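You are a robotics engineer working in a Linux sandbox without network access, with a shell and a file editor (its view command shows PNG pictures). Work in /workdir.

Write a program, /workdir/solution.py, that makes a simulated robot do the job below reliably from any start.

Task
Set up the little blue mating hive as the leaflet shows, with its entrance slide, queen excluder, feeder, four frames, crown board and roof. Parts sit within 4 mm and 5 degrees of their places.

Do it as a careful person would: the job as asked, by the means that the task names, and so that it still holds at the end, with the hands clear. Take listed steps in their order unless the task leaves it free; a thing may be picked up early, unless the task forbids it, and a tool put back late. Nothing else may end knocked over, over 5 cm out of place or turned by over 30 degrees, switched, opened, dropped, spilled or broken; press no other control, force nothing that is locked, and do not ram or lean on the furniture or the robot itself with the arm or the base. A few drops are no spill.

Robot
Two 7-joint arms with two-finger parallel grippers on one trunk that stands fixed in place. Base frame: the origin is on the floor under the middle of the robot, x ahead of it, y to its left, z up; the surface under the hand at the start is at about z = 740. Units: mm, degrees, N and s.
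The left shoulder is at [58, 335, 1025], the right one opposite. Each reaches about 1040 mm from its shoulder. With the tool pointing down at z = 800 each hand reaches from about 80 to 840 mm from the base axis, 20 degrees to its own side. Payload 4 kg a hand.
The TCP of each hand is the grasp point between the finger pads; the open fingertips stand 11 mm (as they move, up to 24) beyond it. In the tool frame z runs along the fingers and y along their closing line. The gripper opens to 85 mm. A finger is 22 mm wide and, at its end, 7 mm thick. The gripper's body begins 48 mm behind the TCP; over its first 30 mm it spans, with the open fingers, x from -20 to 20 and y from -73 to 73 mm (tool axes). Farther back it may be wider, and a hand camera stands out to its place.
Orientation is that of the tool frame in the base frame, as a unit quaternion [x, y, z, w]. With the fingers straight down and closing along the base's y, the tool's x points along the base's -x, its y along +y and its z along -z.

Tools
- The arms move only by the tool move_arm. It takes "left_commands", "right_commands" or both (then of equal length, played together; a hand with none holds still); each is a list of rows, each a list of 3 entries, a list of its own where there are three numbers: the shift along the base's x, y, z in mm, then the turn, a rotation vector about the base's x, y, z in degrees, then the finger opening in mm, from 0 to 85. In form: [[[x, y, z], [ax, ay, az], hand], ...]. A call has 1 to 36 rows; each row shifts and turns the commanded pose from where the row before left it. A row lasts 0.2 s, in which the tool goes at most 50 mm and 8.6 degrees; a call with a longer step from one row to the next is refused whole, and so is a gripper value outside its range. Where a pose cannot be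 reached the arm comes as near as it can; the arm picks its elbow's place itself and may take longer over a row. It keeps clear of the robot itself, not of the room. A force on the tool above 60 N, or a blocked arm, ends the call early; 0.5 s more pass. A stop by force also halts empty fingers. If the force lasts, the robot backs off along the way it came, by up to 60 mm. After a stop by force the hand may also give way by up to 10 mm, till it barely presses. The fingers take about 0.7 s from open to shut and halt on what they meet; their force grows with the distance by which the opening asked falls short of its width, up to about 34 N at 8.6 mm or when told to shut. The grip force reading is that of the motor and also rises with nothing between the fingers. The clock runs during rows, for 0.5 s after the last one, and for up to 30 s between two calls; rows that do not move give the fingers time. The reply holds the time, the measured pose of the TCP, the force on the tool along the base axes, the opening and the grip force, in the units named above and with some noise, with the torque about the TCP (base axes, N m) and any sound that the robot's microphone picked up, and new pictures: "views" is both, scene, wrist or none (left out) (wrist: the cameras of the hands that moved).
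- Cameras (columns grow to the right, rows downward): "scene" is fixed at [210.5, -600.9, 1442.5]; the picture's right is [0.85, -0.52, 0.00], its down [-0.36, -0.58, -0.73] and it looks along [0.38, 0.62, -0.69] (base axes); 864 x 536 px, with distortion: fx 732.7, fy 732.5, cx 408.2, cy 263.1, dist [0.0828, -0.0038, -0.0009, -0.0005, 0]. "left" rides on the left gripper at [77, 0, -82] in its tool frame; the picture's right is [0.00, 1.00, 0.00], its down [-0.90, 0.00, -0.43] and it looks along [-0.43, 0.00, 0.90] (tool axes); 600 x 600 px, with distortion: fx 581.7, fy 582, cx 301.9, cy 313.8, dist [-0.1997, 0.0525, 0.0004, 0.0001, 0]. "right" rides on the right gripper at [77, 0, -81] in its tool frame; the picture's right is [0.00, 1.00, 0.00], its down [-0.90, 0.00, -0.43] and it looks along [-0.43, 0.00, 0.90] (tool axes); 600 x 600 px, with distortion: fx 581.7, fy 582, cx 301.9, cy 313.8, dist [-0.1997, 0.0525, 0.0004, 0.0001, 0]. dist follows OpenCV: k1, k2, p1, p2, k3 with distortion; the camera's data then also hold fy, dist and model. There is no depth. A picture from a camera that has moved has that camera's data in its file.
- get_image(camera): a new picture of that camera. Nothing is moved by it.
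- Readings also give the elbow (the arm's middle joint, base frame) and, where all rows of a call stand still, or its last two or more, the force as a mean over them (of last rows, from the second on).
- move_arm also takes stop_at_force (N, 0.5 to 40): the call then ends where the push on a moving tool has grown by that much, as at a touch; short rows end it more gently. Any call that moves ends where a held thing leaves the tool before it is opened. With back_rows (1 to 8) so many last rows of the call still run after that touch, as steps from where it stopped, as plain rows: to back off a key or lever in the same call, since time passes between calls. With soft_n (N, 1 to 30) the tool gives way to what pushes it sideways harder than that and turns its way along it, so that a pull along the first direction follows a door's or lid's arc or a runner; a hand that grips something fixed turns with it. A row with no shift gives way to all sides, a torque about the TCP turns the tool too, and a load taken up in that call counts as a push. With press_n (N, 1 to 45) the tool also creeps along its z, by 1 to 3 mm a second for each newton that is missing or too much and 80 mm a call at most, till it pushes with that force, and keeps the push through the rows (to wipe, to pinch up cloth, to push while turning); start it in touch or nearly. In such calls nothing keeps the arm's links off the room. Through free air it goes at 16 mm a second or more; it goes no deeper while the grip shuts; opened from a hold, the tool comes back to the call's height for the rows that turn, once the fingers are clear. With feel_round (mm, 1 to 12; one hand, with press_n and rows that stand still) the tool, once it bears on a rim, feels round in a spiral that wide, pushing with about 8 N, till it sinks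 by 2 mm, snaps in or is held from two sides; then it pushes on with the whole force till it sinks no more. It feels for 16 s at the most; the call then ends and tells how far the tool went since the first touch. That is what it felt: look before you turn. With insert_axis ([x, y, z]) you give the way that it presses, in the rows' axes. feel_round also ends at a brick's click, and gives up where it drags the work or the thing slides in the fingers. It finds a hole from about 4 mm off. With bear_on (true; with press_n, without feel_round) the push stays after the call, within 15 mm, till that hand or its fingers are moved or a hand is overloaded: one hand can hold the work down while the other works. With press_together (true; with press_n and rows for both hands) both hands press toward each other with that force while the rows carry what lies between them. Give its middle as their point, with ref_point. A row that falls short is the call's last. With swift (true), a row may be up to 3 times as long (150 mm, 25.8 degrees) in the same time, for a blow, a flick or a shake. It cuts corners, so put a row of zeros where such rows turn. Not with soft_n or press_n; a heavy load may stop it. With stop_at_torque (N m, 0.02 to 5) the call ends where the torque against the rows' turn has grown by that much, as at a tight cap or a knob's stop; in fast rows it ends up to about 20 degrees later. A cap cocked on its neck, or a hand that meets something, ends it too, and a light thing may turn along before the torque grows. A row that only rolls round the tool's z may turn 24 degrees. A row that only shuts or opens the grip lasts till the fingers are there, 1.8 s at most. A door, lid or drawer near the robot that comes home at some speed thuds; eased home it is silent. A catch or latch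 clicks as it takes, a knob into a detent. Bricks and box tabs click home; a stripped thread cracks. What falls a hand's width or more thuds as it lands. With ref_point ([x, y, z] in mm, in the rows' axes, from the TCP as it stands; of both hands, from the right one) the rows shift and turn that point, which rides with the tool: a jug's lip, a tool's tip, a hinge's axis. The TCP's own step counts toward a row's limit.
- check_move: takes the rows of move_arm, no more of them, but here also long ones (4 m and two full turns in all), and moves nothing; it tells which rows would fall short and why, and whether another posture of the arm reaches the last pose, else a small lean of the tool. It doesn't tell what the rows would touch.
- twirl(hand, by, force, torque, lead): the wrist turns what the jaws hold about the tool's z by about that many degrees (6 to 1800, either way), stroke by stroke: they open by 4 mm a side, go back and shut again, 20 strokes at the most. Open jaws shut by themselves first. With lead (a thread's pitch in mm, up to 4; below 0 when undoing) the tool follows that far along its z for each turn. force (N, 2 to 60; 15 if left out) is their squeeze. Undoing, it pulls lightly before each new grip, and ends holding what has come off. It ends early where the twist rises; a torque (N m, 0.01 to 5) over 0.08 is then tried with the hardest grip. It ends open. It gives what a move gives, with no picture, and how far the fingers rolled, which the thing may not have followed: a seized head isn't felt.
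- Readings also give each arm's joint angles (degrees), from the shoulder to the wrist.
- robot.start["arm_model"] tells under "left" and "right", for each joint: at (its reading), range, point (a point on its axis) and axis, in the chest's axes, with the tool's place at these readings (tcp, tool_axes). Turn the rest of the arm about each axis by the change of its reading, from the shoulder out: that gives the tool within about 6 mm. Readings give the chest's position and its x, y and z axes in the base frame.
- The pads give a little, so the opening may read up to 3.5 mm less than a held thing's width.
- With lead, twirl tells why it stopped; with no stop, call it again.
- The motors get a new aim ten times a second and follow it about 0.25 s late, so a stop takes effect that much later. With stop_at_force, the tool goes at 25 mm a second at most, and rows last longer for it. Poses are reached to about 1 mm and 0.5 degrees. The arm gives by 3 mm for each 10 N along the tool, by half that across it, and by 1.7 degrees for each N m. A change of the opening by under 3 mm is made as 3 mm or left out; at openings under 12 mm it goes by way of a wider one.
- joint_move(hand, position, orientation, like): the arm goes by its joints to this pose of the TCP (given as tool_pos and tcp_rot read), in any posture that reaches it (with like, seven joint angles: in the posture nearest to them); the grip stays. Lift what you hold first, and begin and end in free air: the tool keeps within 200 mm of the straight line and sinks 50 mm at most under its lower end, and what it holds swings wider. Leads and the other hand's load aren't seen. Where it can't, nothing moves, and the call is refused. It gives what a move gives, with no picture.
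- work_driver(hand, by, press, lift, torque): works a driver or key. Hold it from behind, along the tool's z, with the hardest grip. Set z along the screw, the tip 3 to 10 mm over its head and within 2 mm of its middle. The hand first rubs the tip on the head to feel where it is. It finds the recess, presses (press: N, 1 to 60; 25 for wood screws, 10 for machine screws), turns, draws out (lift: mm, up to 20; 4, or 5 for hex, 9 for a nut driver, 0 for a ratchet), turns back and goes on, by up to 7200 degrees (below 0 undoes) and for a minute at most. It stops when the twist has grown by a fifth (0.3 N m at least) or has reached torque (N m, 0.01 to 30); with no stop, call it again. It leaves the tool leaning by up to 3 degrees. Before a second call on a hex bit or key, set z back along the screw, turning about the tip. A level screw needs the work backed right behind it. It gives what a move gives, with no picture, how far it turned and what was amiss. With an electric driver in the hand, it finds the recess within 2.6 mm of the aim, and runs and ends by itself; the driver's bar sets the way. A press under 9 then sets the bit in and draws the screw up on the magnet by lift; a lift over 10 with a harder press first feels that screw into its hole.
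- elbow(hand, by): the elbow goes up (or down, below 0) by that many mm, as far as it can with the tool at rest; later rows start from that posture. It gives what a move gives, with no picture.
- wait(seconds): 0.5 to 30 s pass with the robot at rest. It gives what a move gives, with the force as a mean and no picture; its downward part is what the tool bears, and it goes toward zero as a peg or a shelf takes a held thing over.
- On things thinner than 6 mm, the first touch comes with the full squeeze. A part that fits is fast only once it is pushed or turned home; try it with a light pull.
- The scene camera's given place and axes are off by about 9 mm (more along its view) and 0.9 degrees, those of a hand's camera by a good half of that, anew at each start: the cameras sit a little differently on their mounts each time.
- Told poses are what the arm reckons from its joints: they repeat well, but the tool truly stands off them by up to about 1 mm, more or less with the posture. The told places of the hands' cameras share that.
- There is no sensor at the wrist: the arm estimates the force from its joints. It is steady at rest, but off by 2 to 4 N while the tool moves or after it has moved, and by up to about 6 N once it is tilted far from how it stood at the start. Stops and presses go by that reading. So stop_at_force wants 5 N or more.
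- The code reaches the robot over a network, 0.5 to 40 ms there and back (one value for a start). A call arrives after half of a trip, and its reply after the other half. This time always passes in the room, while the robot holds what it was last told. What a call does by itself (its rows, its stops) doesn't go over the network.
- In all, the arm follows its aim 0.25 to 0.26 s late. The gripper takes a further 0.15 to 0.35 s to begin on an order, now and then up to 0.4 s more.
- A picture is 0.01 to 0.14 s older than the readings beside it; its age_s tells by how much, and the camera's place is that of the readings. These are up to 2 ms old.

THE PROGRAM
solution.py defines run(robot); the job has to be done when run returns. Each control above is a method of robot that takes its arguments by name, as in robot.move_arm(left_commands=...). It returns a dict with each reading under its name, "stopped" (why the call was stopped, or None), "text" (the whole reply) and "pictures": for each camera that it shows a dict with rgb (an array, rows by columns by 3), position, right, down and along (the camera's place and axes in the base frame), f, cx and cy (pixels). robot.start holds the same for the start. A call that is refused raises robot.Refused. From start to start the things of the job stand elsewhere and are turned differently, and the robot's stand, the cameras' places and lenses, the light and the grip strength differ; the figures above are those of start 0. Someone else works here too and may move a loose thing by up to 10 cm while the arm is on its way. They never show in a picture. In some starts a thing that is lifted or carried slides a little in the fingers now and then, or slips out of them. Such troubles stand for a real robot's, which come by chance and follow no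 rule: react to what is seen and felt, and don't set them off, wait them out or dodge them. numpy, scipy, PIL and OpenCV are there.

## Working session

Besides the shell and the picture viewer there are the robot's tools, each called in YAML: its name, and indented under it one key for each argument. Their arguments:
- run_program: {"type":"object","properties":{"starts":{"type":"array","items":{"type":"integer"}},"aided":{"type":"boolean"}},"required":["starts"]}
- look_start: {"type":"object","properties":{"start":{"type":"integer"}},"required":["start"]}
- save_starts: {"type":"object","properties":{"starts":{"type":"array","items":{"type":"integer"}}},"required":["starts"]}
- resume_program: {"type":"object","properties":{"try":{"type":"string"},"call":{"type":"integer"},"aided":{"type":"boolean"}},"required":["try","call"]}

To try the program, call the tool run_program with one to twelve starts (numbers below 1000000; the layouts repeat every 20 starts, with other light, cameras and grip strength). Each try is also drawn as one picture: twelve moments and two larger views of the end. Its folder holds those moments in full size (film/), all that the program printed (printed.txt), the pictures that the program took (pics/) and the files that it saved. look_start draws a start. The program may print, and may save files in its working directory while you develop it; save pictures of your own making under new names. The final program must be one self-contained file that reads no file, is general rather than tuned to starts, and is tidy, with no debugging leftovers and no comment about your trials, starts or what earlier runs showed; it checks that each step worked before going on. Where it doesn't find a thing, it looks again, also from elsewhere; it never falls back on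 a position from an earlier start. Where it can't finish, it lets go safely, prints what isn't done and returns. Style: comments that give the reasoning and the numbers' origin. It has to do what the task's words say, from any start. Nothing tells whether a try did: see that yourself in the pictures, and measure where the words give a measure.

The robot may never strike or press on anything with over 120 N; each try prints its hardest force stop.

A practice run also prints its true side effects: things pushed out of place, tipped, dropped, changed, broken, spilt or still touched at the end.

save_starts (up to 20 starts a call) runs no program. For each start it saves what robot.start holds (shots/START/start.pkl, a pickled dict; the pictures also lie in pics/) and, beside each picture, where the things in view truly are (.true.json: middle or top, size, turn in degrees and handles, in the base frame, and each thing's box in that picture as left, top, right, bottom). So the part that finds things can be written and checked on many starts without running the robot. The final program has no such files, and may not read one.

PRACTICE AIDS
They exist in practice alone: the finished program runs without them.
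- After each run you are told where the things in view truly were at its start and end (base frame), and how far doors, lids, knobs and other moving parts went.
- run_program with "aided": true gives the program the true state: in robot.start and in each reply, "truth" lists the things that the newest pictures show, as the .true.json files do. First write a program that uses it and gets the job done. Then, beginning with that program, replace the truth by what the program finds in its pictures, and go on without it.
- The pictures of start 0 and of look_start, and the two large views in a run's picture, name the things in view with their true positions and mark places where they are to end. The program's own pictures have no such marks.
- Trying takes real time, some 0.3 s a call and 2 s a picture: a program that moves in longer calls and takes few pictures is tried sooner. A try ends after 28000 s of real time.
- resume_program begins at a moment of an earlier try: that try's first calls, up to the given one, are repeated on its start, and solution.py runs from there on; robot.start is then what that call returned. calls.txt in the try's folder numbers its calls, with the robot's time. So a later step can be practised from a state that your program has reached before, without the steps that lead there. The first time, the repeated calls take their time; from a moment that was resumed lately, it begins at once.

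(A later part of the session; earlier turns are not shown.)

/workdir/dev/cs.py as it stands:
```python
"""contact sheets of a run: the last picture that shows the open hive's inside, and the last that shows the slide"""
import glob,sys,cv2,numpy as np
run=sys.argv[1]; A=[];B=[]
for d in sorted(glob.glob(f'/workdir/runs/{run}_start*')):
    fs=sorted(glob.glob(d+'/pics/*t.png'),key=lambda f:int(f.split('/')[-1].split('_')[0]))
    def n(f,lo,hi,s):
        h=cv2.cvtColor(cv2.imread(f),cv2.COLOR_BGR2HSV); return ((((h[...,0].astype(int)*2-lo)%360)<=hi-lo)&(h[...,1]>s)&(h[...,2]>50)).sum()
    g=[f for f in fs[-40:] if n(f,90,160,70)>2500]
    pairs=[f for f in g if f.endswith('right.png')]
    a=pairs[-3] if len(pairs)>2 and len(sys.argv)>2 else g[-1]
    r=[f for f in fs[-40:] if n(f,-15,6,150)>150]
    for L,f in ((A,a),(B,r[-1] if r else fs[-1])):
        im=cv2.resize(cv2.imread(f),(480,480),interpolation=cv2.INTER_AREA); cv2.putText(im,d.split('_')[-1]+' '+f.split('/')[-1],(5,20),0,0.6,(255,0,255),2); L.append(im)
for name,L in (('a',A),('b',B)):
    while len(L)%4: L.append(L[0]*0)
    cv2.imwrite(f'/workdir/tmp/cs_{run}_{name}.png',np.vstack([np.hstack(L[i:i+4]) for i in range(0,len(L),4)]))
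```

View /workdir/tmp/cs_038_a.png

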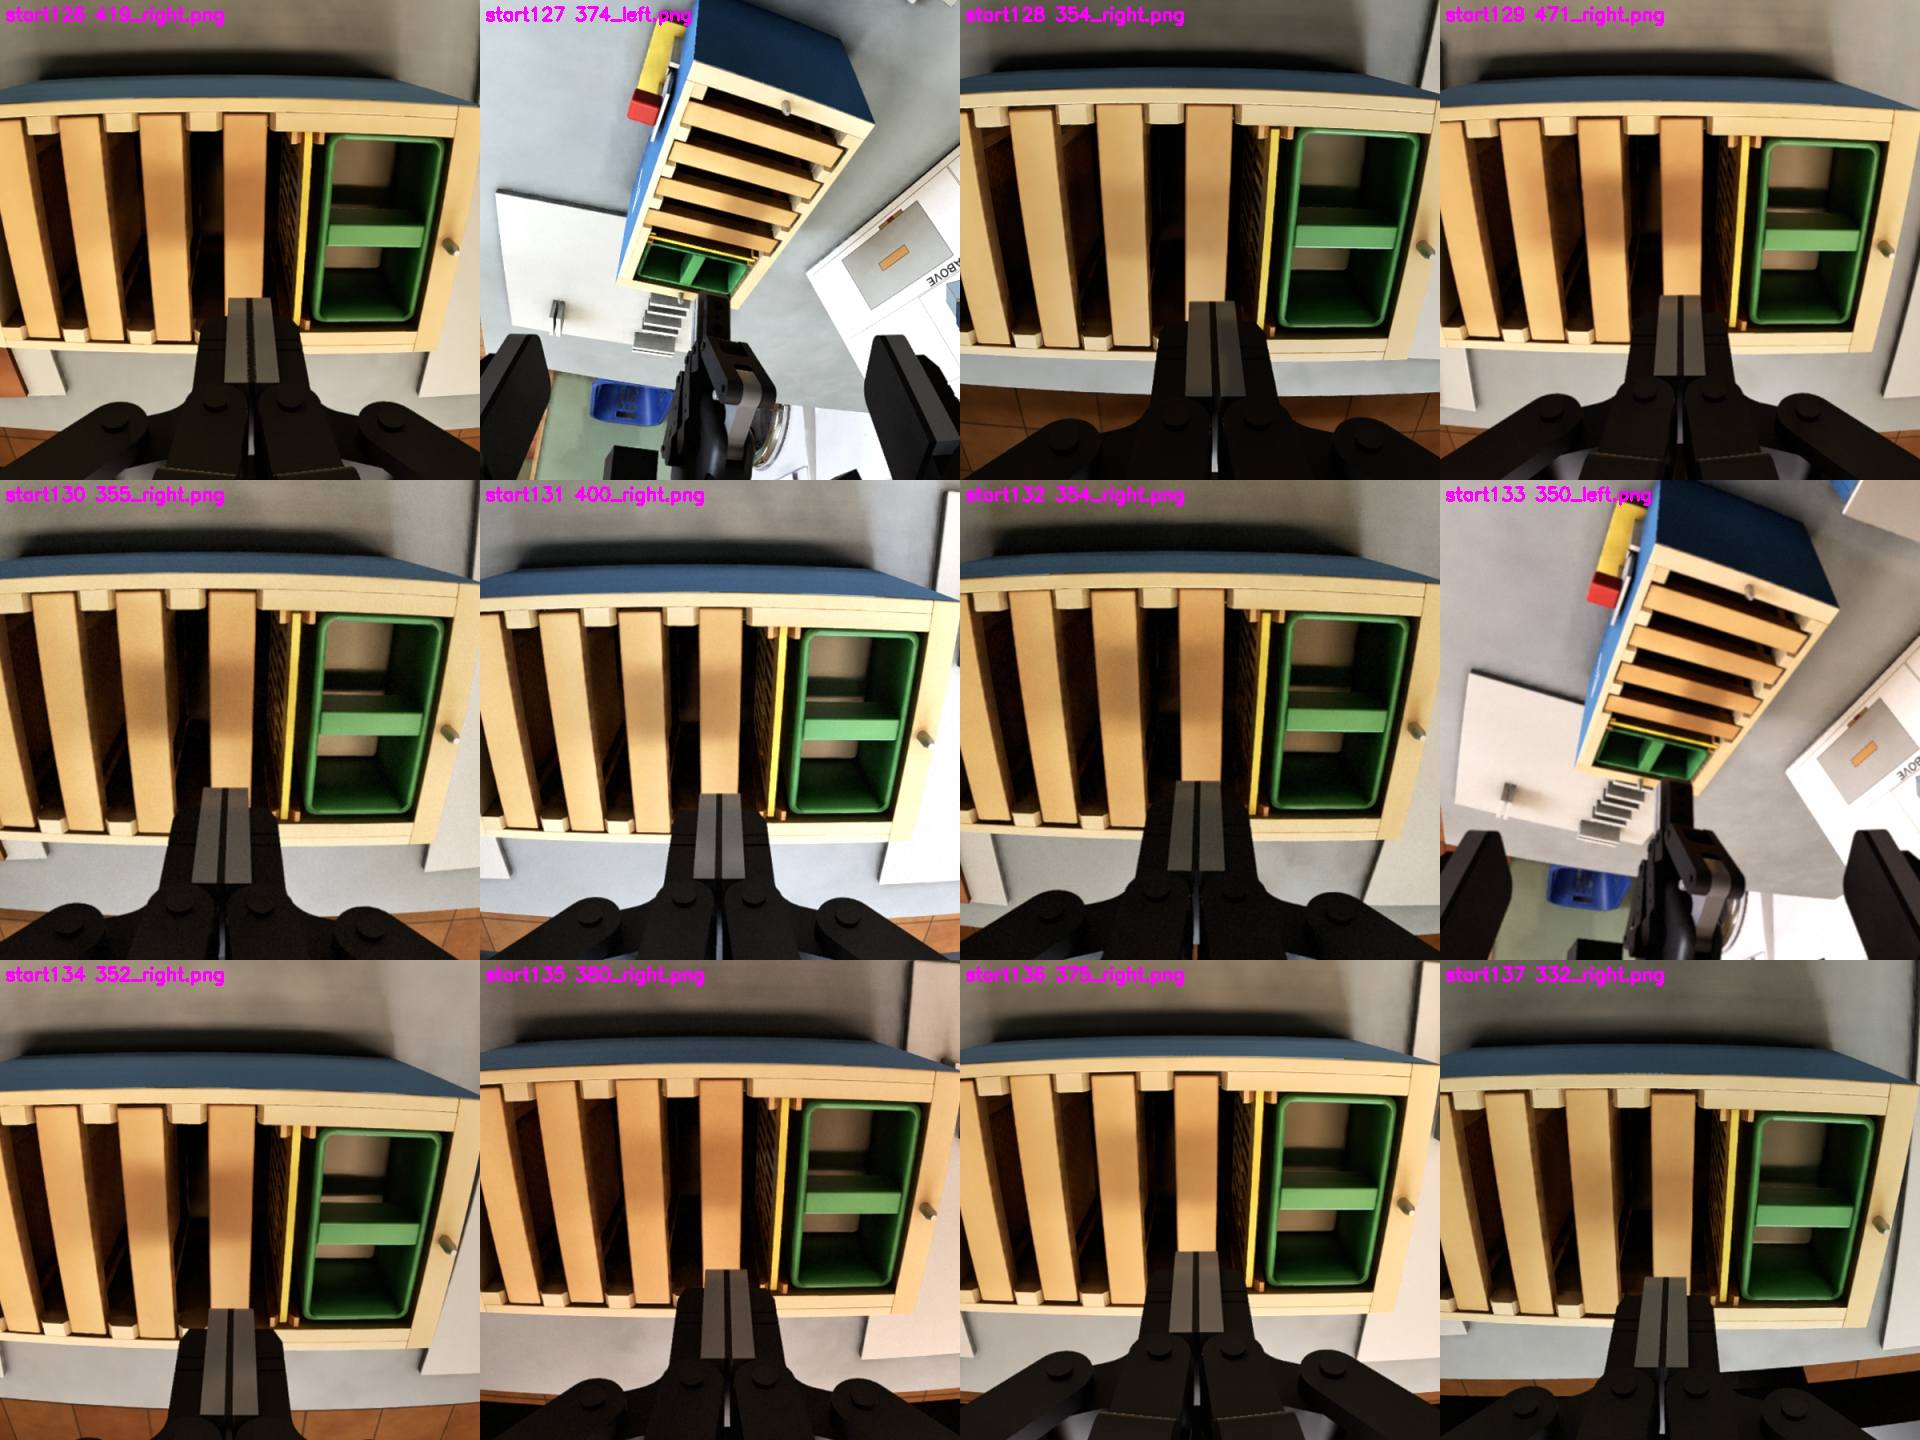

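View /workdir/tmp/cs_038_b.png

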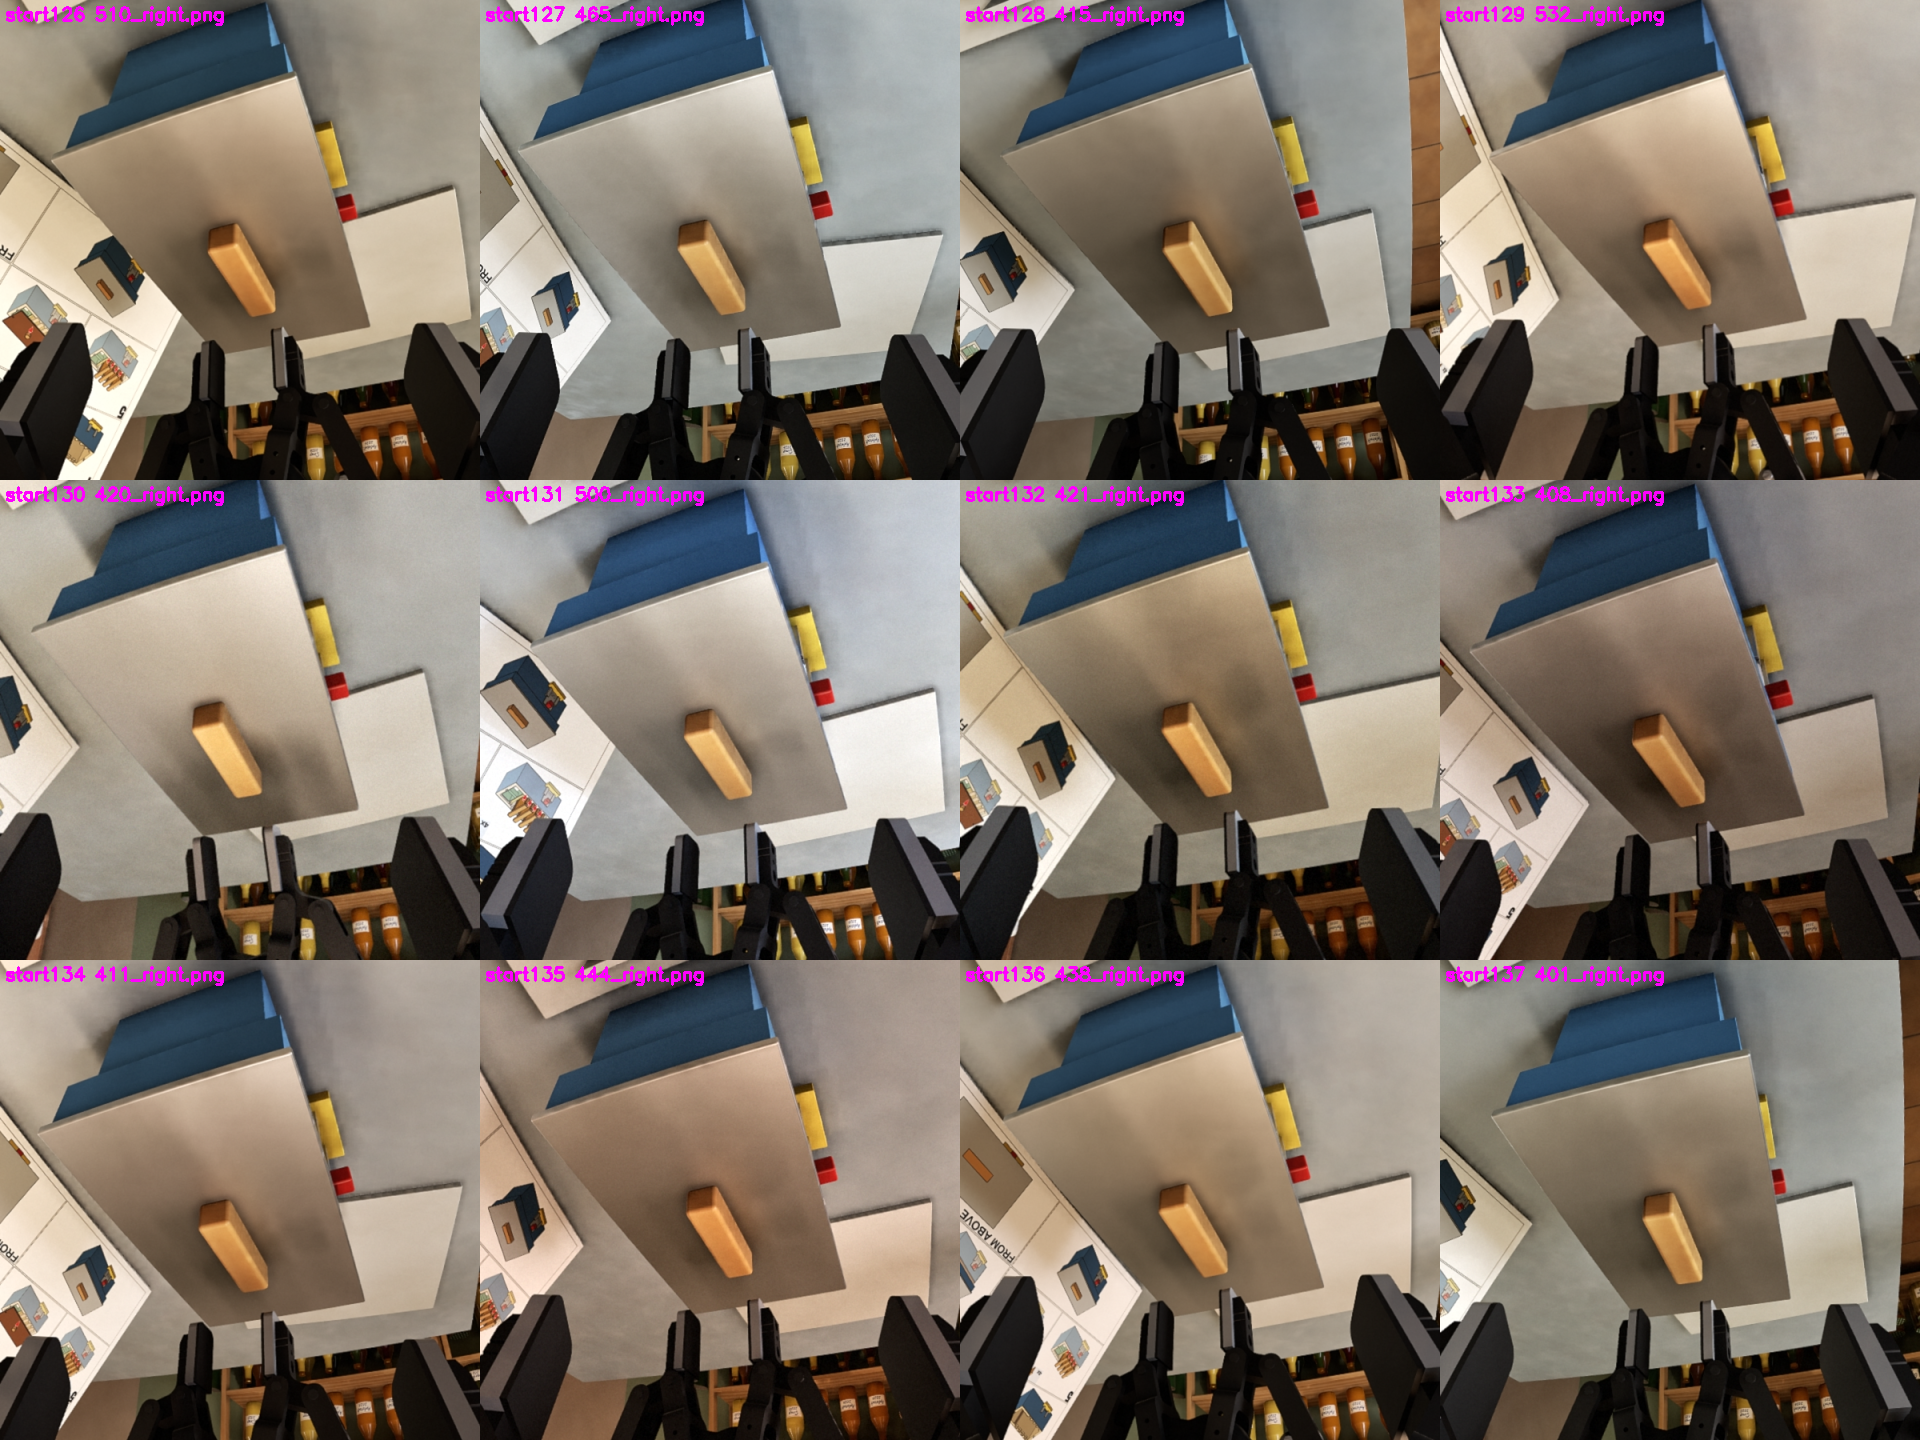

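run_program:
  starts: [138,139,140,141,142,143,144,145,146,147,148,149]

```text
start 138: the program ran to its end; ended at 595 s after 361 calls; force stops 0; side effects: none; picture: runs/039_start138/film.png
truly, at the start (base frame, mm): mating hive middle [461.0, -39.0, 801.0], turned -15.0 degrees; entrance slide middle [451.0, -443.0, 749.0], turned 149.0 degrees; queen excluder middle [551.0, -413.0, 796.0], turned -95.0 degrees; fondant feeder middle [473.0, -208.0, 796.0], turned 170.0 degrees; foundation frame middle [569.0, -203.0, 792.0], turned -95.0 degrees; foundation frame middle [564.0, -252.0, 792.0], turned -95.0 degrees; foundation frame middle [560.0, -302.0, 792.0], turned -95.0 degrees; foundation frame middle [556.0, -352.0, 792.0], turned -95.0 degrees; crown board middle [418.0, 281.0, 759.0], turned -95.0 degrees; hive roof middle [575.0, 268.0, 781.0], turned -95.0 degrees; mating hive fittings board middle [495.0, -302.0, 758.0], turned -95.0 degrees; mating hive parts board middle [503.0, 274.0, 744.0], turned -95.0 degrees
truly, at the end (base frame, mm): mating hive middle [523.0, -3.0, 801.0], turned -90.0 degrees; entrance slide middle [466.0, 42.0, 787.0], turned -90.0 degrees; hive roof middle [534.0, -4.0, 871.0], turned -90.0 degrees; mating hive fittings board middle [495.0, -301.0, 758.0], turned -95.0 degrees; mating hive parts board middle [503.0, 274.0, 744.0], turned -95.0 degrees
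The hive is set up.

start 139: the program ran to its end; ended at 619 s after 382 calls; force stops 0; side effects: none; picture: runs/039_start139/film.png
truly, at the start (base frame, mm): mating hive middle [603.0, 105.0, 801.0], turned 151.0 degrees; entrance slide middle [513.0, -219.0, 752.0], turned 23.0 degrees; queen excluder middle [675.0, -323.0, 796.0], turned -89.0 degrees; fondant feeder middle [521.0, -95.0, 796.0], turned 40.0 degrees; foundation frame middle [670.0, -112.0, 792.0], turned -89.0 degrees; foundation frame middle [671.0, -162.0, 792.0], turned -89.0 degrees; foundation frame middle [672.0, -212.0, 792.0], turned -89.0 degrees; foundation frame middle [673.0, -262.0, 792.0], turned -89.0 degrees; crown board middle [515.0, 382.0, 759.0], turned -90.0 degrees; hive roof middle [659.0, 396.0, 781.0], turned -89.0 degrees; mating hive parts board middle [587.0, 396.0, 744.0], turned -89.0 degrees; mating hive fittings board middle [607.0, -219.0, 758.0], turned -89.0 degrees
truly, at the end (base frame, mm): mating hive middle [573.0, 111.0, 801.0], turned -91.0 degrees; entrance slide middle [516.0, 157.0, 787.0], turned -91.0 degrees; hive roof middle [584.0, 109.0, 871.0], turned -91.0 degrees; mating hive parts board middle [587.0, 396.0, 744.0], turned -89.0 degrees; mating hive fittings board middle [607.0, -219.0, 758.0], turned -89.0 degrees
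The hive is set up.

start 140: the program ran to its end; ended at 711 s after 411 calls; force stops 0; side effects: none; picture: runs/039_start140/film.png
truly, at the start (base frame, mm): mating hive middle [614.0, 82.0, 801.0], turned 98.0 degrees; entrance slide middle [524.0, -292.0, 752.0], turned -16.0 degrees; queen excluder middle [625.0, -321.0, 796.0], turned -88.0 degrees; fondant feeder middle [468.0, -94.0, 796.0], turned -174.0 degrees; foundation frame middle [616.0, -110.0, 792.0], turned -88.0 degrees; foundation frame middle [618.0, -160.0, 792.0], turned -88.0 degrees; foundation frame middle [620.0, -209.0, 792.0], turned -88.0 degrees; foundation frame middle [622.0, -259.0, 792.0], turned -88.0 degrees; crown board middle [449.0, 395.0, 759.0], turned -93.0 degrees; hive roof middle [606.0, 386.0, 781.0], turned -93.0 degrees; mating hive fittings board middle [556.0, -217.0, 758.0], turned -88.0 degrees; mating hive parts board middle [534.0, 390.0, 744.0], turned -93.0 degrees
truly, at the end (base frame, mm): mating hive middle [577.0, 67.0, 801.0], turned -91.0 degrees; entrance slide middle [519.0, 113.0, 787.0], turned -91.0 degrees; hive roof middle [588.0, 65.0, 871.0], turned -90.0 degrees; mating hive parts board middle [534.0, 390.0, 744.0], turned -93.0 degrees; mating hive fittings board middle [556.0, -216.0, 758.0], turned -88.0 degrees
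The hive is set up.

start 141: the program ran to its end; ended at 631 s after 370 calls; force stops 0; side effects: none; picture: runs/039_start141/film.png
truly, at the start (base frame, mm): mating hive middle [581.0, 148.0, 801.0], turned 98.0 degrees; entrance slide middle [431.0, -289.0, 747.0], turned -79.0 degrees; queen excluder middle [623.0, -286.0, 796.0], turned -88.0 degrees; fondant feeder middle [491.0, -98.0, 796.0], turned -151.0 degrees; foundation frame middle [618.0, -75.0, 792.0], turned -88.0 degrees; foundation frame middle [619.0, -125.0, 792.0], turned -88.0 degrees; foundation frame middle [620.0, -175.0, 792.0], turned -88.0 degrees; foundation frame middle [622.0, -225.0, 792.0], turned -88.0 degrees; crown board middle [456.0, 448.0, 759.0], turned -95.0 degrees; hive roof middle [613.0, 434.0, 781.0], turned -95.0 degrees; mating hive fittings board middle [556.0, -182.0, 758.0], turned -88.0 degrees; mating hive parts board middle [541.0, 441.0, 744.0], turned -95.0 degrees
truly, at the end (base frame, mm): mating hive middle [530.0, 102.0, 801.0], turned -90.0 degrees; hive roof middle [542.0, 101.0, 871.0], turned -90.0 degrees; mating hive parts board middle [541.0, 441.0, 744.0], turned -95.0 degrees; mating hive fittings board middle [556.0, -182.0, 758.0], turned -88.0 degrees
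The hive is set up.

start 142: the program ran to its end; ended at 708 s after 425 calls; force stops 0; side effects: none; picture: runs/039_start142/film.png
truly, at the start (base frame, mm): mating hive middle [596.0, -29.0, 801.0], turned -95.0 degrees; entrance slide middle [402.0, -334.0, 761.0], turned -56.0 degrees; queen excluder middle [551.0, -422.0, 796.0], turned -91.0 degrees; fondant feeder middle [418.0, -254.0, 796.0], turned -91.0 degrees; foundation frame middle [554.0, -211.0, 792.0], turned -91.0 degrees; foundation frame middle [553.0, -261.0, 792.0], turned -91.0 degrees; foundation frame middle [553.0, -311.0, 792.0], turned -91.0 degrees; foundation frame middle [552.0, -361.0, 792.0], turned -91.0 degrees; crown board middle [396.0, 243.0, 759.0], turned -88.0 degrees; hive roof middle [553.0, 247.0, 781.0], turned -88.0 degrees; mating hive fittings board middle [488.0, -315.0, 758.0], turned -91.0 degrees; mating hive parts board middle [481.0, 245.0, 744.0], turned -88.0 degrees
truly, at the end (base frame, mm): mating hive middle [515.0, -24.0, 801.0], turned -90.0 degrees; hive roof middle [526.0, -26.0, 871.0], turned -90.0 degrees; mating hive fittings board middle [488.0, -315.0, 758.0], turned -91.0 degrees; mating hive parts board middle [481.0, 245.0, 744.0], turned -88.0 degrees
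Trying again: lifting the crown board failed: stopped in row 4 (left hand): the held thing left the tool; the commanded pose is now the measured one
Trying again: lifting the roof failed: stopped in row 4 (left hand): the held thing left the tool; the commanded pose is now the measured one
The hive is set up.

start 143: the program ran to its end; ended at 688 s after 406 calls; force stops 0; side effects: none; picture: runs/039_start143/film.png
truly, at the start (base frame, mm): mating hive middle [526.0, 26.0, 801.0], turned 162.0 degrees; entrance slide middle [446.0, -264.0, 752.0], turned 32.0 degrees; queen excluder middle [546.0, -380.0, 796.0], turned -94.0 degrees; fondant feeder middle [396.0, -172.0, 796.0], turned 73.0 degrees; foundation frame middle [561.0, -169.0, 792.0], turned -94.0 degrees; foundation frame middle [557.0, -219.0, 792.0], turned -94.0 degrees; foundation frame middle [554.0, -269.0, 792.0], turned -94.0 degrees; foundation frame middle [551.0, -319.0, 792.0], turned -94.0 degrees; crown board middle [412.0, 330.0, 759.0], turned -83.0 degrees; hive roof middle [568.0, 348.0, 781.0], turned -83.0 degrees; mating hive fittings board middle [489.0, -269.0, 758.0], turned -94.0 degrees; mating hive parts board middle [496.0, 340.0, 744.0], turned -83.0 degrees
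truly, at the end (base frame, mm): mating hive middle [521.0, 19.0, 801.0], turned -90.0 degrees; hive roof middle [533.0, 17.0, 871.0], turned -90.0 degrees; mating hive fittings board middle [489.0, -269.0, 758.0], turned -94.0 degrees
The frame stopped 4 mm short; lining it up again.
Trying again: the right arm was stopped: stopped in row 1 (right hand): the held thing left the tool; the commanded pose is now the measured one
The hive is set up.

start 144: the program ran to its end; ended at 910 s after 505 calls; force stops 0; side effects: none; picture: runs/039_start144/film.png
truly, at the start (base frame, mm): mating hive middle [617.0, -17.0, 801.0], turned 172.0 degrees; entrance slide middle [494.0, -433.0, 752.0], turned -92.0 degrees; queen excluder middle [611.0, -402.0, 796.0], turned -88.0 degrees; fondant feeder middle [493.0, -227.0, 796.0], turned 177.0 degrees; foundation frame middle [603.0, -191.0, 792.0], turned -88.0 degrees; foundation frame middle [605.0, -241.0, 792.0], turned -88.0 degrees; foundation frame middle [607.0, -291.0, 792.0], turned -88.0 degrees; foundation frame middle [609.0, -341.0, 792.0], turned -88.0 degrees; crown board middle [460.0, 275.0, 759.0], turned -90.0 degrees; hive roof middle [617.0, 275.0, 781.0], turned -90.0 degrees; mating hive fittings board middle [542.0, -299.0, 758.0], turned -88.0 degrees; mating hive parts board middle [545.0, 275.0, 744.0], turned -90.0 degrees
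truly, at the end (base frame, mm): mating hive middle [572.0, -7.0, 801.0], turned -90.0 degrees; entrance slide middle [514.0, 38.0, 787.0], turned -90.0 degrees; hive roof middle [583.0, -8.0, 871.0], turned -90.0 degrees; mating hive fittings board middle [542.0, -299.0, 758.0], turned -88.0 degrees; mating hive parts board middle [545.0, 275.0, 744.0], turned -90.0 degrees
Trying again: the frame has slipped out
Trying again: the frame has slipped out
The crown board stopped 11 mm short; lining it up again.
The hive is set up.

start 145: the program ran to its end; ended at 759 s after 438 calls; force stops 0; side effects: none; picture: runs/039_start145/film.png
truly, at the start (base frame, mm): mating hive middle [456.0, 0.0, 801.0], turned -34.0 degrees; entrance slide middle [420.0, -326.0, 752.0], turned -46.0 degrees; queen excluder middle [510.0, -421.0, 796.0], turned -90.0 degrees; fondant feeder middle [400.0, -186.0, 796.0], turned -34.0 degrees; foundation frame middle [510.0, -210.0, 792.0], turned -90.0 degrees; foundation frame middle [510.0, -260.0, 792.0], turned -90.0 degrees; foundation frame middle [510.0, -310.0, 792.0], turned -90.0 degrees; foundation frame middle [510.0, -360.0, 792.0], turned -90.0 degrees; crown board middle [359.0, 285.0, 759.0], turned -92.0 degrees; hive roof middle [516.0, 280.0, 781.0], turned -92.0 degrees; mating hive fittings board middle [445.0, -315.0, 758.0], turned -90.0 degrees; mating hive parts board middle [444.0, 282.0, 744.0], turned -92.0 degrees; mating hive leaflet middle [784.0, -14.0, 873.0], turned -99.0 degrees
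truly, at the end (base frame, mm): mating hive middle [506.0, -4.0, 801.0], turned -90.0 degrees; entrance slide middle [448.0, 41.0, 787.0], turned -90.0 degrees; hive roof middle [517.0, -6.0, 871.0], turned -90.0 degrees; mating hive fittings board middle [445.0, -315.0, 758.0], turned -90.0 degrees; mating hive parts board middle [444.0, 282.0, 744.0], turned -92.0 degrees
Trying again: the entrance slide has slipped out
The frame stopped 3 mm short; lining it up again.
The hive is set up.

start 146: the program ran to its end; ended at 594 s after 377 calls; force stops 0; side effects: none; picture: runs/039_start146/film.png
truly, at the start (base frame, mm): mating hive middle [567.0, -38.0, 801.0], turned -90.0 degrees; entrance slide middle [467.0, -341.0, 752.0], turned -70.0 degrees; queen excluder middle [560.0, -421.0, 796.0], turned -90.0 degrees; fondant feeder middle [454.0, -209.0, 796.0], turned -90.0 degrees; foundation frame middle [560.0, -210.0, 792.0], turned -90.0 degrees; foundation frame middle [560.0, -260.0, 792.0], turned -90.0 degrees; foundation frame middle [560.0, -310.0, 792.0], turned -90.0 degrees; foundation frame middle [560.0, -360.0, 792.0], turned -90.0 degrees; crown board middle [398.0, 254.0, 759.0], turned -84.0 degrees; hive roof middle [555.0, 269.0, 781.0], turned -84.0 degrees; mating hive parts board middle [483.0, 262.0, 744.0], turned -84.0 degrees; mating hive fittings board middle [495.0, -315.0, 758.0], turned -90.0 degrees; mating hive leaflet middle [808.0, -8.0, 873.0], turned -76.0 degrees
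truly, at the end (base frame, mm): mating hive middle [524.0, -16.0, 801.0], turned -90.0 degrees; entrance slide middle [466.0, 30.0, 787.0], turned -90.0 degrees; hive roof middle [536.0, -18.0, 871.0], turned -90.0 degrees; mating hive fittings board middle [495.0, -316.0, 758.0], turned -90.0 degrees; mating hive parts board middle [483.0, 262.0, 744.0], turned -84.0 degrees
The hive is set up.

start 147: the program ran to its end; ended at 645 s after 387 calls; force stops 0; side effects: none; picture: runs/039_start147/film.png
truly, at the start (base frame, mm): mating hive middle [513.0, 27.0, 801.0], turned -133.0 degrees; entrance slide middle [440.0, -313.0, 761.0], turned -26.0 degrees; queen excluder middle [609.0, -364.0, 796.0], turned -87.0 degrees; fondant feeder middle [497.0, -219.0, 796.0], turned 13.0 degrees; foundation frame middle [597.0, -155.0, 792.0], turned -87.0 degrees; foundation frame middle [600.0, -205.0, 792.0], turned -87.0 degrees; foundation frame middle [603.0, -255.0, 792.0], turned -87.0 degrees; foundation frame middle [606.0, -305.0, 792.0], turned -87.0 degrees; crown board middle [465.0, 346.0, 759.0], turned -100.0 degrees; hive roof middle [619.0, 318.0, 781.0], turned -100.0 degrees; mating hive fittings board middle [538.0, -264.0, 758.0], turned -87.0 degrees; mating hive parts board middle [548.0, 331.0, 744.0], turned -100.0 degrees
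truly, at the end (base frame, mm): mating hive middle [566.0, 14.0, 801.0], turned -90.0 degrees; entrance slide middle [509.0, 58.0, 787.0], turned -90.0 degrees; hive roof middle [576.0, 12.0, 871.0], turned -90.0 degrees; mating hive parts board middle [548.0, 331.0, 744.0], turned -100.0 degrees; mating hive fittings board middle [538.0, -264.0, 758.0], turned -87.0 degrees
The hive is set up.

start 148: the program ran to its end; ended at 649 s after 393 calls; force stops 0; side effects: none; picture: runs/039_start148/film.png
truly, at the start (base frame, mm): mating hive middle [666.0, 86.0, 801.0], turned -17.0 degrees; entrance slide middle [487.0, -305.0, 752.0], turned 94.0 degrees; queen excluder middle [637.0, -303.0, 796.0], turned -95.0 degrees; fondant feeder middle [537.0, -133.0, 796.0], turned 53.0 degrees; foundation frame middle [654.0, -93.0, 792.0], turned -95.0 degrees; foundation frame middle [650.0, -142.0, 792.0], turned -95.0 degrees; foundation frame middle [646.0, -192.0, 792.0], turned -95.0 degrees; foundation frame middle [642.0, -242.0, 792.0], turned -95.0 degrees; crown board middle [498.0, 373.0, 759.0], turned -87.0 degrees; hive roof middle [655.0, 381.0, 781.0], turned -87.0 degrees; mating hive fittings board middle [581.0, -192.0, 758.0], turned -95.0 degrees; mating hive parts board middle [583.0, 377.0, 744.0], turned -87.0 degrees
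truly, at the end (base frame, mm): mating hive middle [569.0, 80.0, 801.0], turned -90.0 degrees; hive roof middle [581.0, 79.0, 871.0], turned -90.0 degrees; mating hive parts board middle [583.0, 377.0, 744.0], turned -87.0 degrees; mating hive fittings board middle [581.0, -192.0, 758.0], turned -95.0 degrees
The hive is set up.

start 149: the program ran to its end; ended at 682 s after 400 calls; force stops 0; side effects: none; picture: runs/039_start149/film.png
truly, at the start (base frame, mm): mating hive middle [552.0, -106.0, 801.0], turned -159.0 degrees; entrance slide middle [513.0, -395.0, 752.0], turned 67.0 degrees; queen excluder middle [614.0, -477.0, 796.0], turned -89.0 degrees; fondant feeder middle [498.0, -312.0, 796.0], turned 47.0 degrees; foundation frame middle [611.0, -266.0, 792.0], turned -89.0 degrees; foundation frame middle [611.0, -316.0, 792.0], turned -89.0 degrees; foundation frame middle [612.0, -366.0, 792.0], turned -89.0 degrees; foundation frame middle [613.0, -416.0, 792.0], turned -89.0 degrees; crown board middle [453.0, 241.0, 759.0], turned -96.0 degrees; hive roof middle [609.0, 226.0, 781.0], turned -96.0 degrees; mating hive fittings board middle [547.0, -372.0, 758.0], turned -89.0 degrees
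truly, at the end (base frame, mm): hive roof middle [586.0, -49.0, 871.0], turned -90.0 degrees; mating hive fittings board middle [547.0, -372.0, 758.0], turned -89.0 degrees; mating hive parts board middle [537.0, 233.0, 744.0], turned -96.0 degrees
The hive is set up.
```

```bash
cd /workdir && python3 dev/cs.py 039 && cmp solution.py runs/039_start149/solution.py && echo same && grep -nE "open\(|pickle|truth|import |/workdir|start [0-9]|TODO|debug" solution.py; for r in 038_start135 039_start143; do echo == $r; cat runs/$r/printed.txt; grep -n -i -E "left the tool|thud" runs/$r/calls.txt | cut -c1-220 | head; done; head -3 runs/038_start135/calls.txt
```

```text
same
5:import collections
6:import functools
7:import itertools
9:import cv2
10:import numpy as np
11:from numpy.linalg import inv, norm
12:from scipy.spatial import ConvexHull
13:from scipy.spatial.transform import Rotation
== 038_start135
The feeder stopped 4 mm short; lining it up again.
Trying again: the right arm was stopped: stopped in row 1 (right hand): the held thing left the tool; the commanded pose is now the measured one
The hive is set up.
== 039_start143
The frame stopped 4 mm short; lining it up again.
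Trying again: the right arm was stopped: stopped in row 1 (right hand): the held thing left the tool; the commanded pose is now the measured one
The hive is set up.
1 7.8 s move_arm
2 8.9 s move_arm
3 9.6 s move_arm
```

View /workdir/tmp/cs_039_a.png

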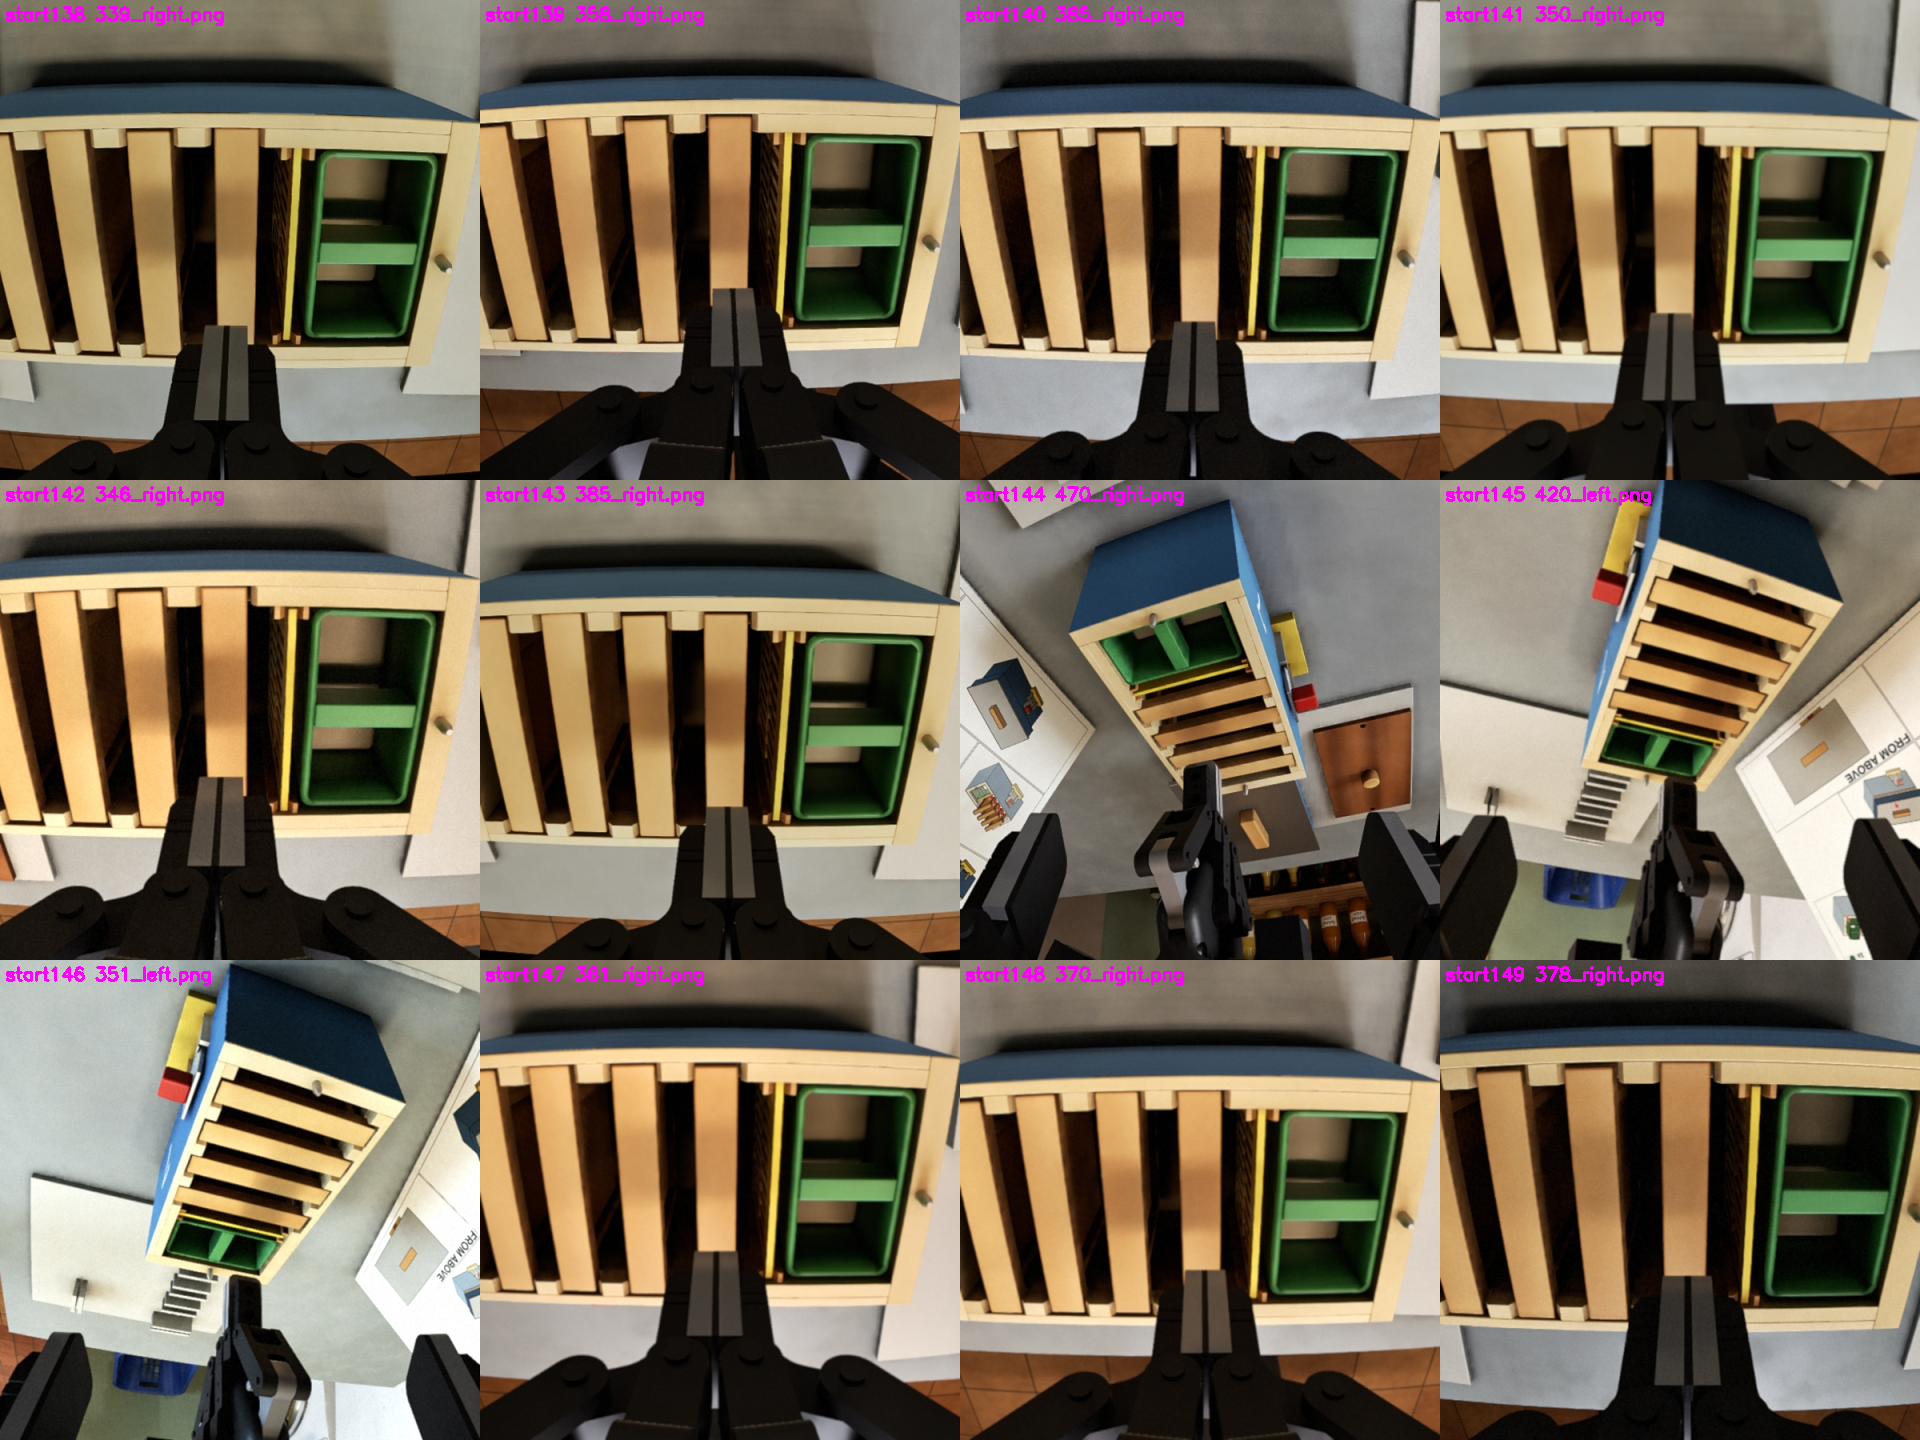

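View /workdir/tmp/cs_039_b.png

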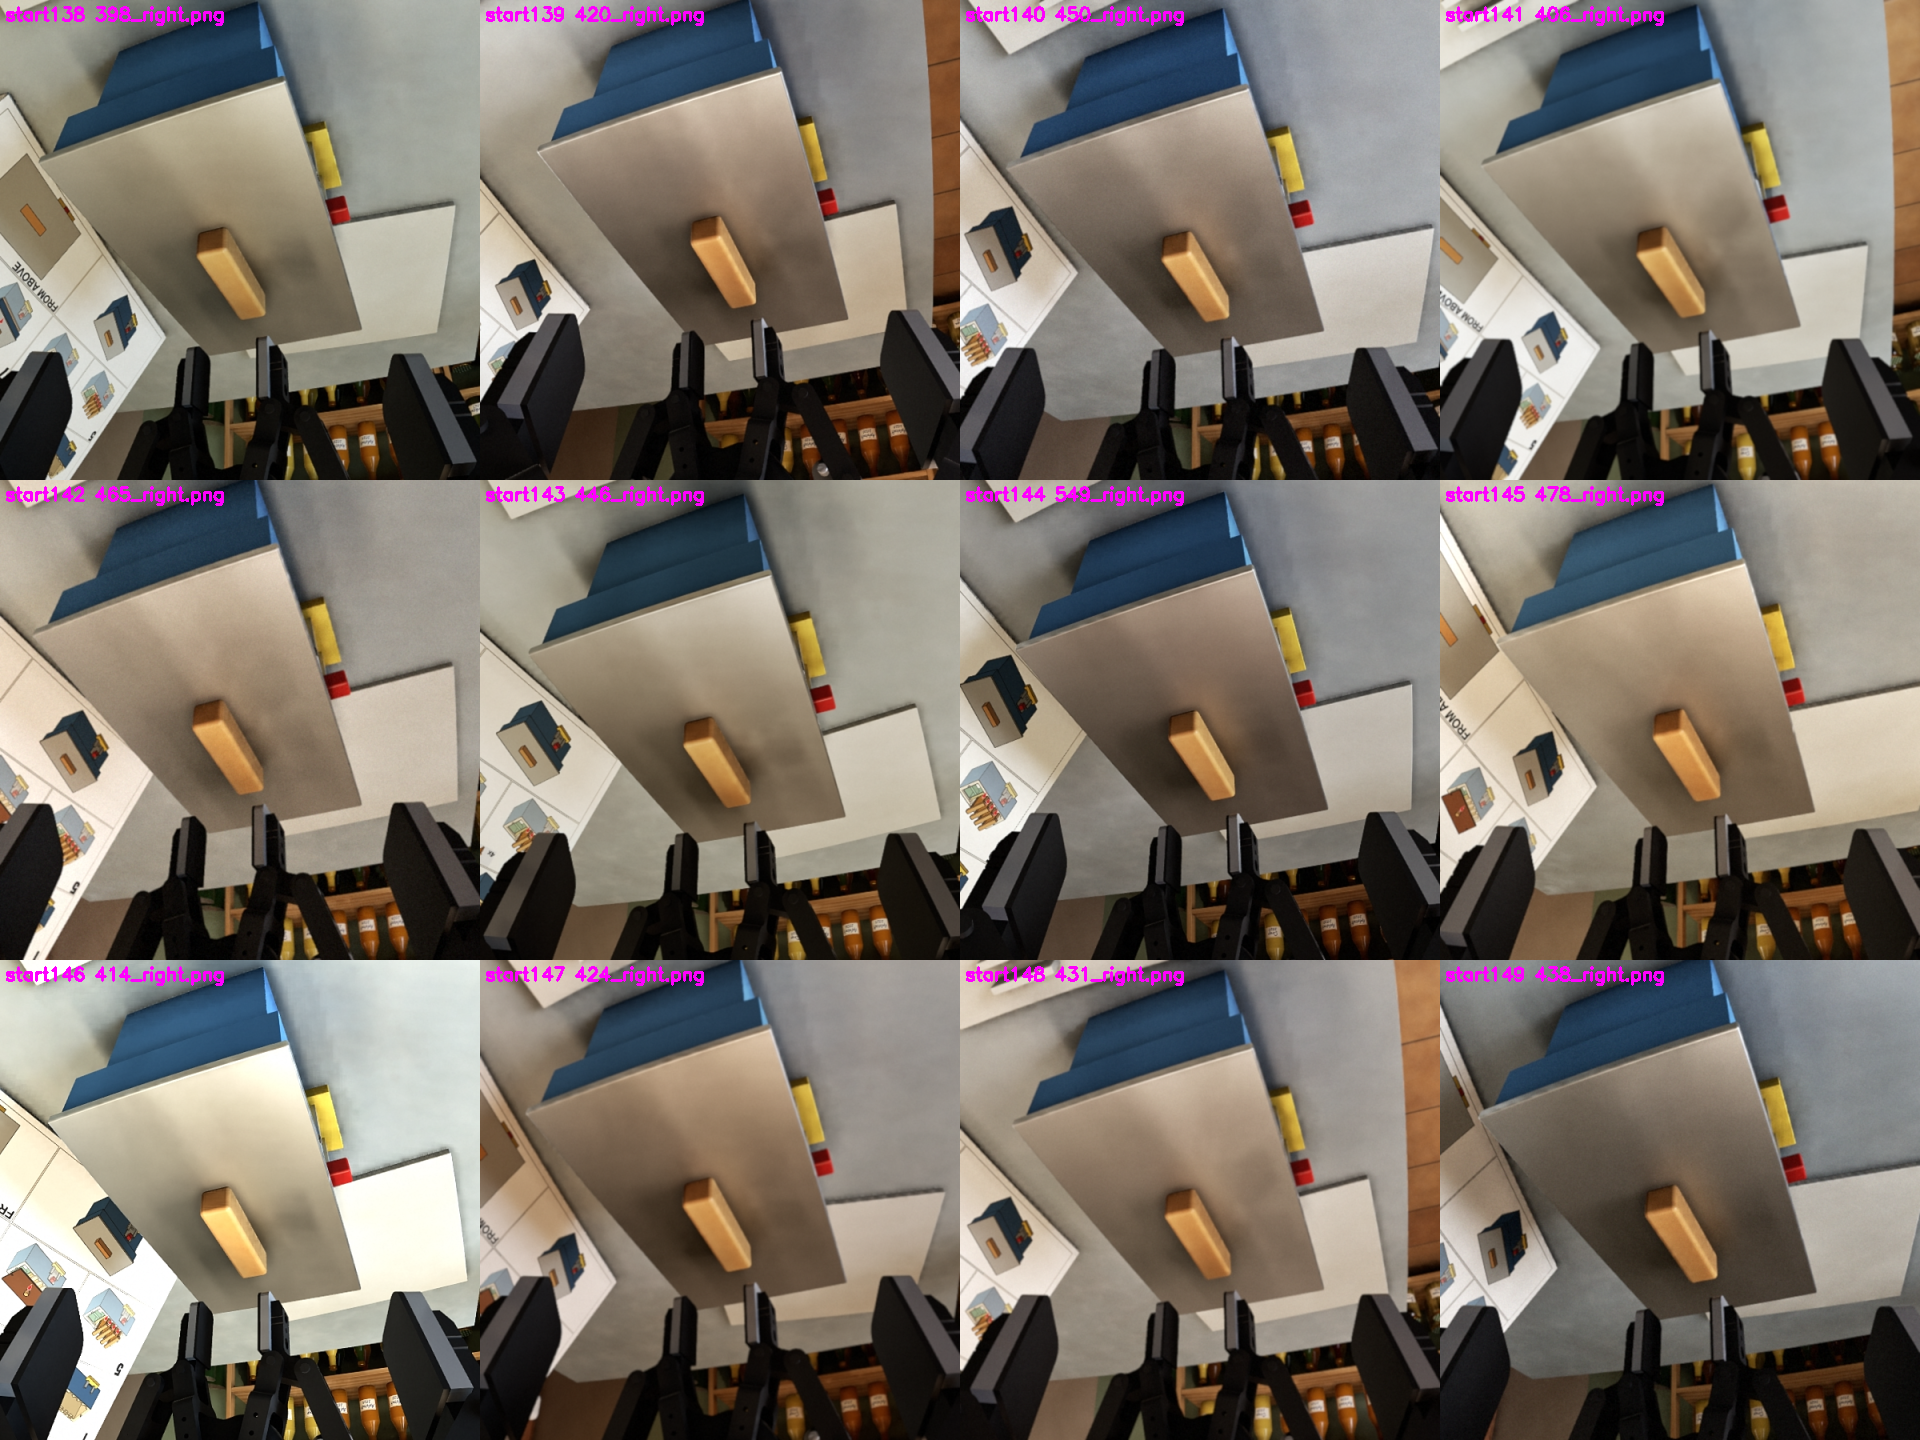

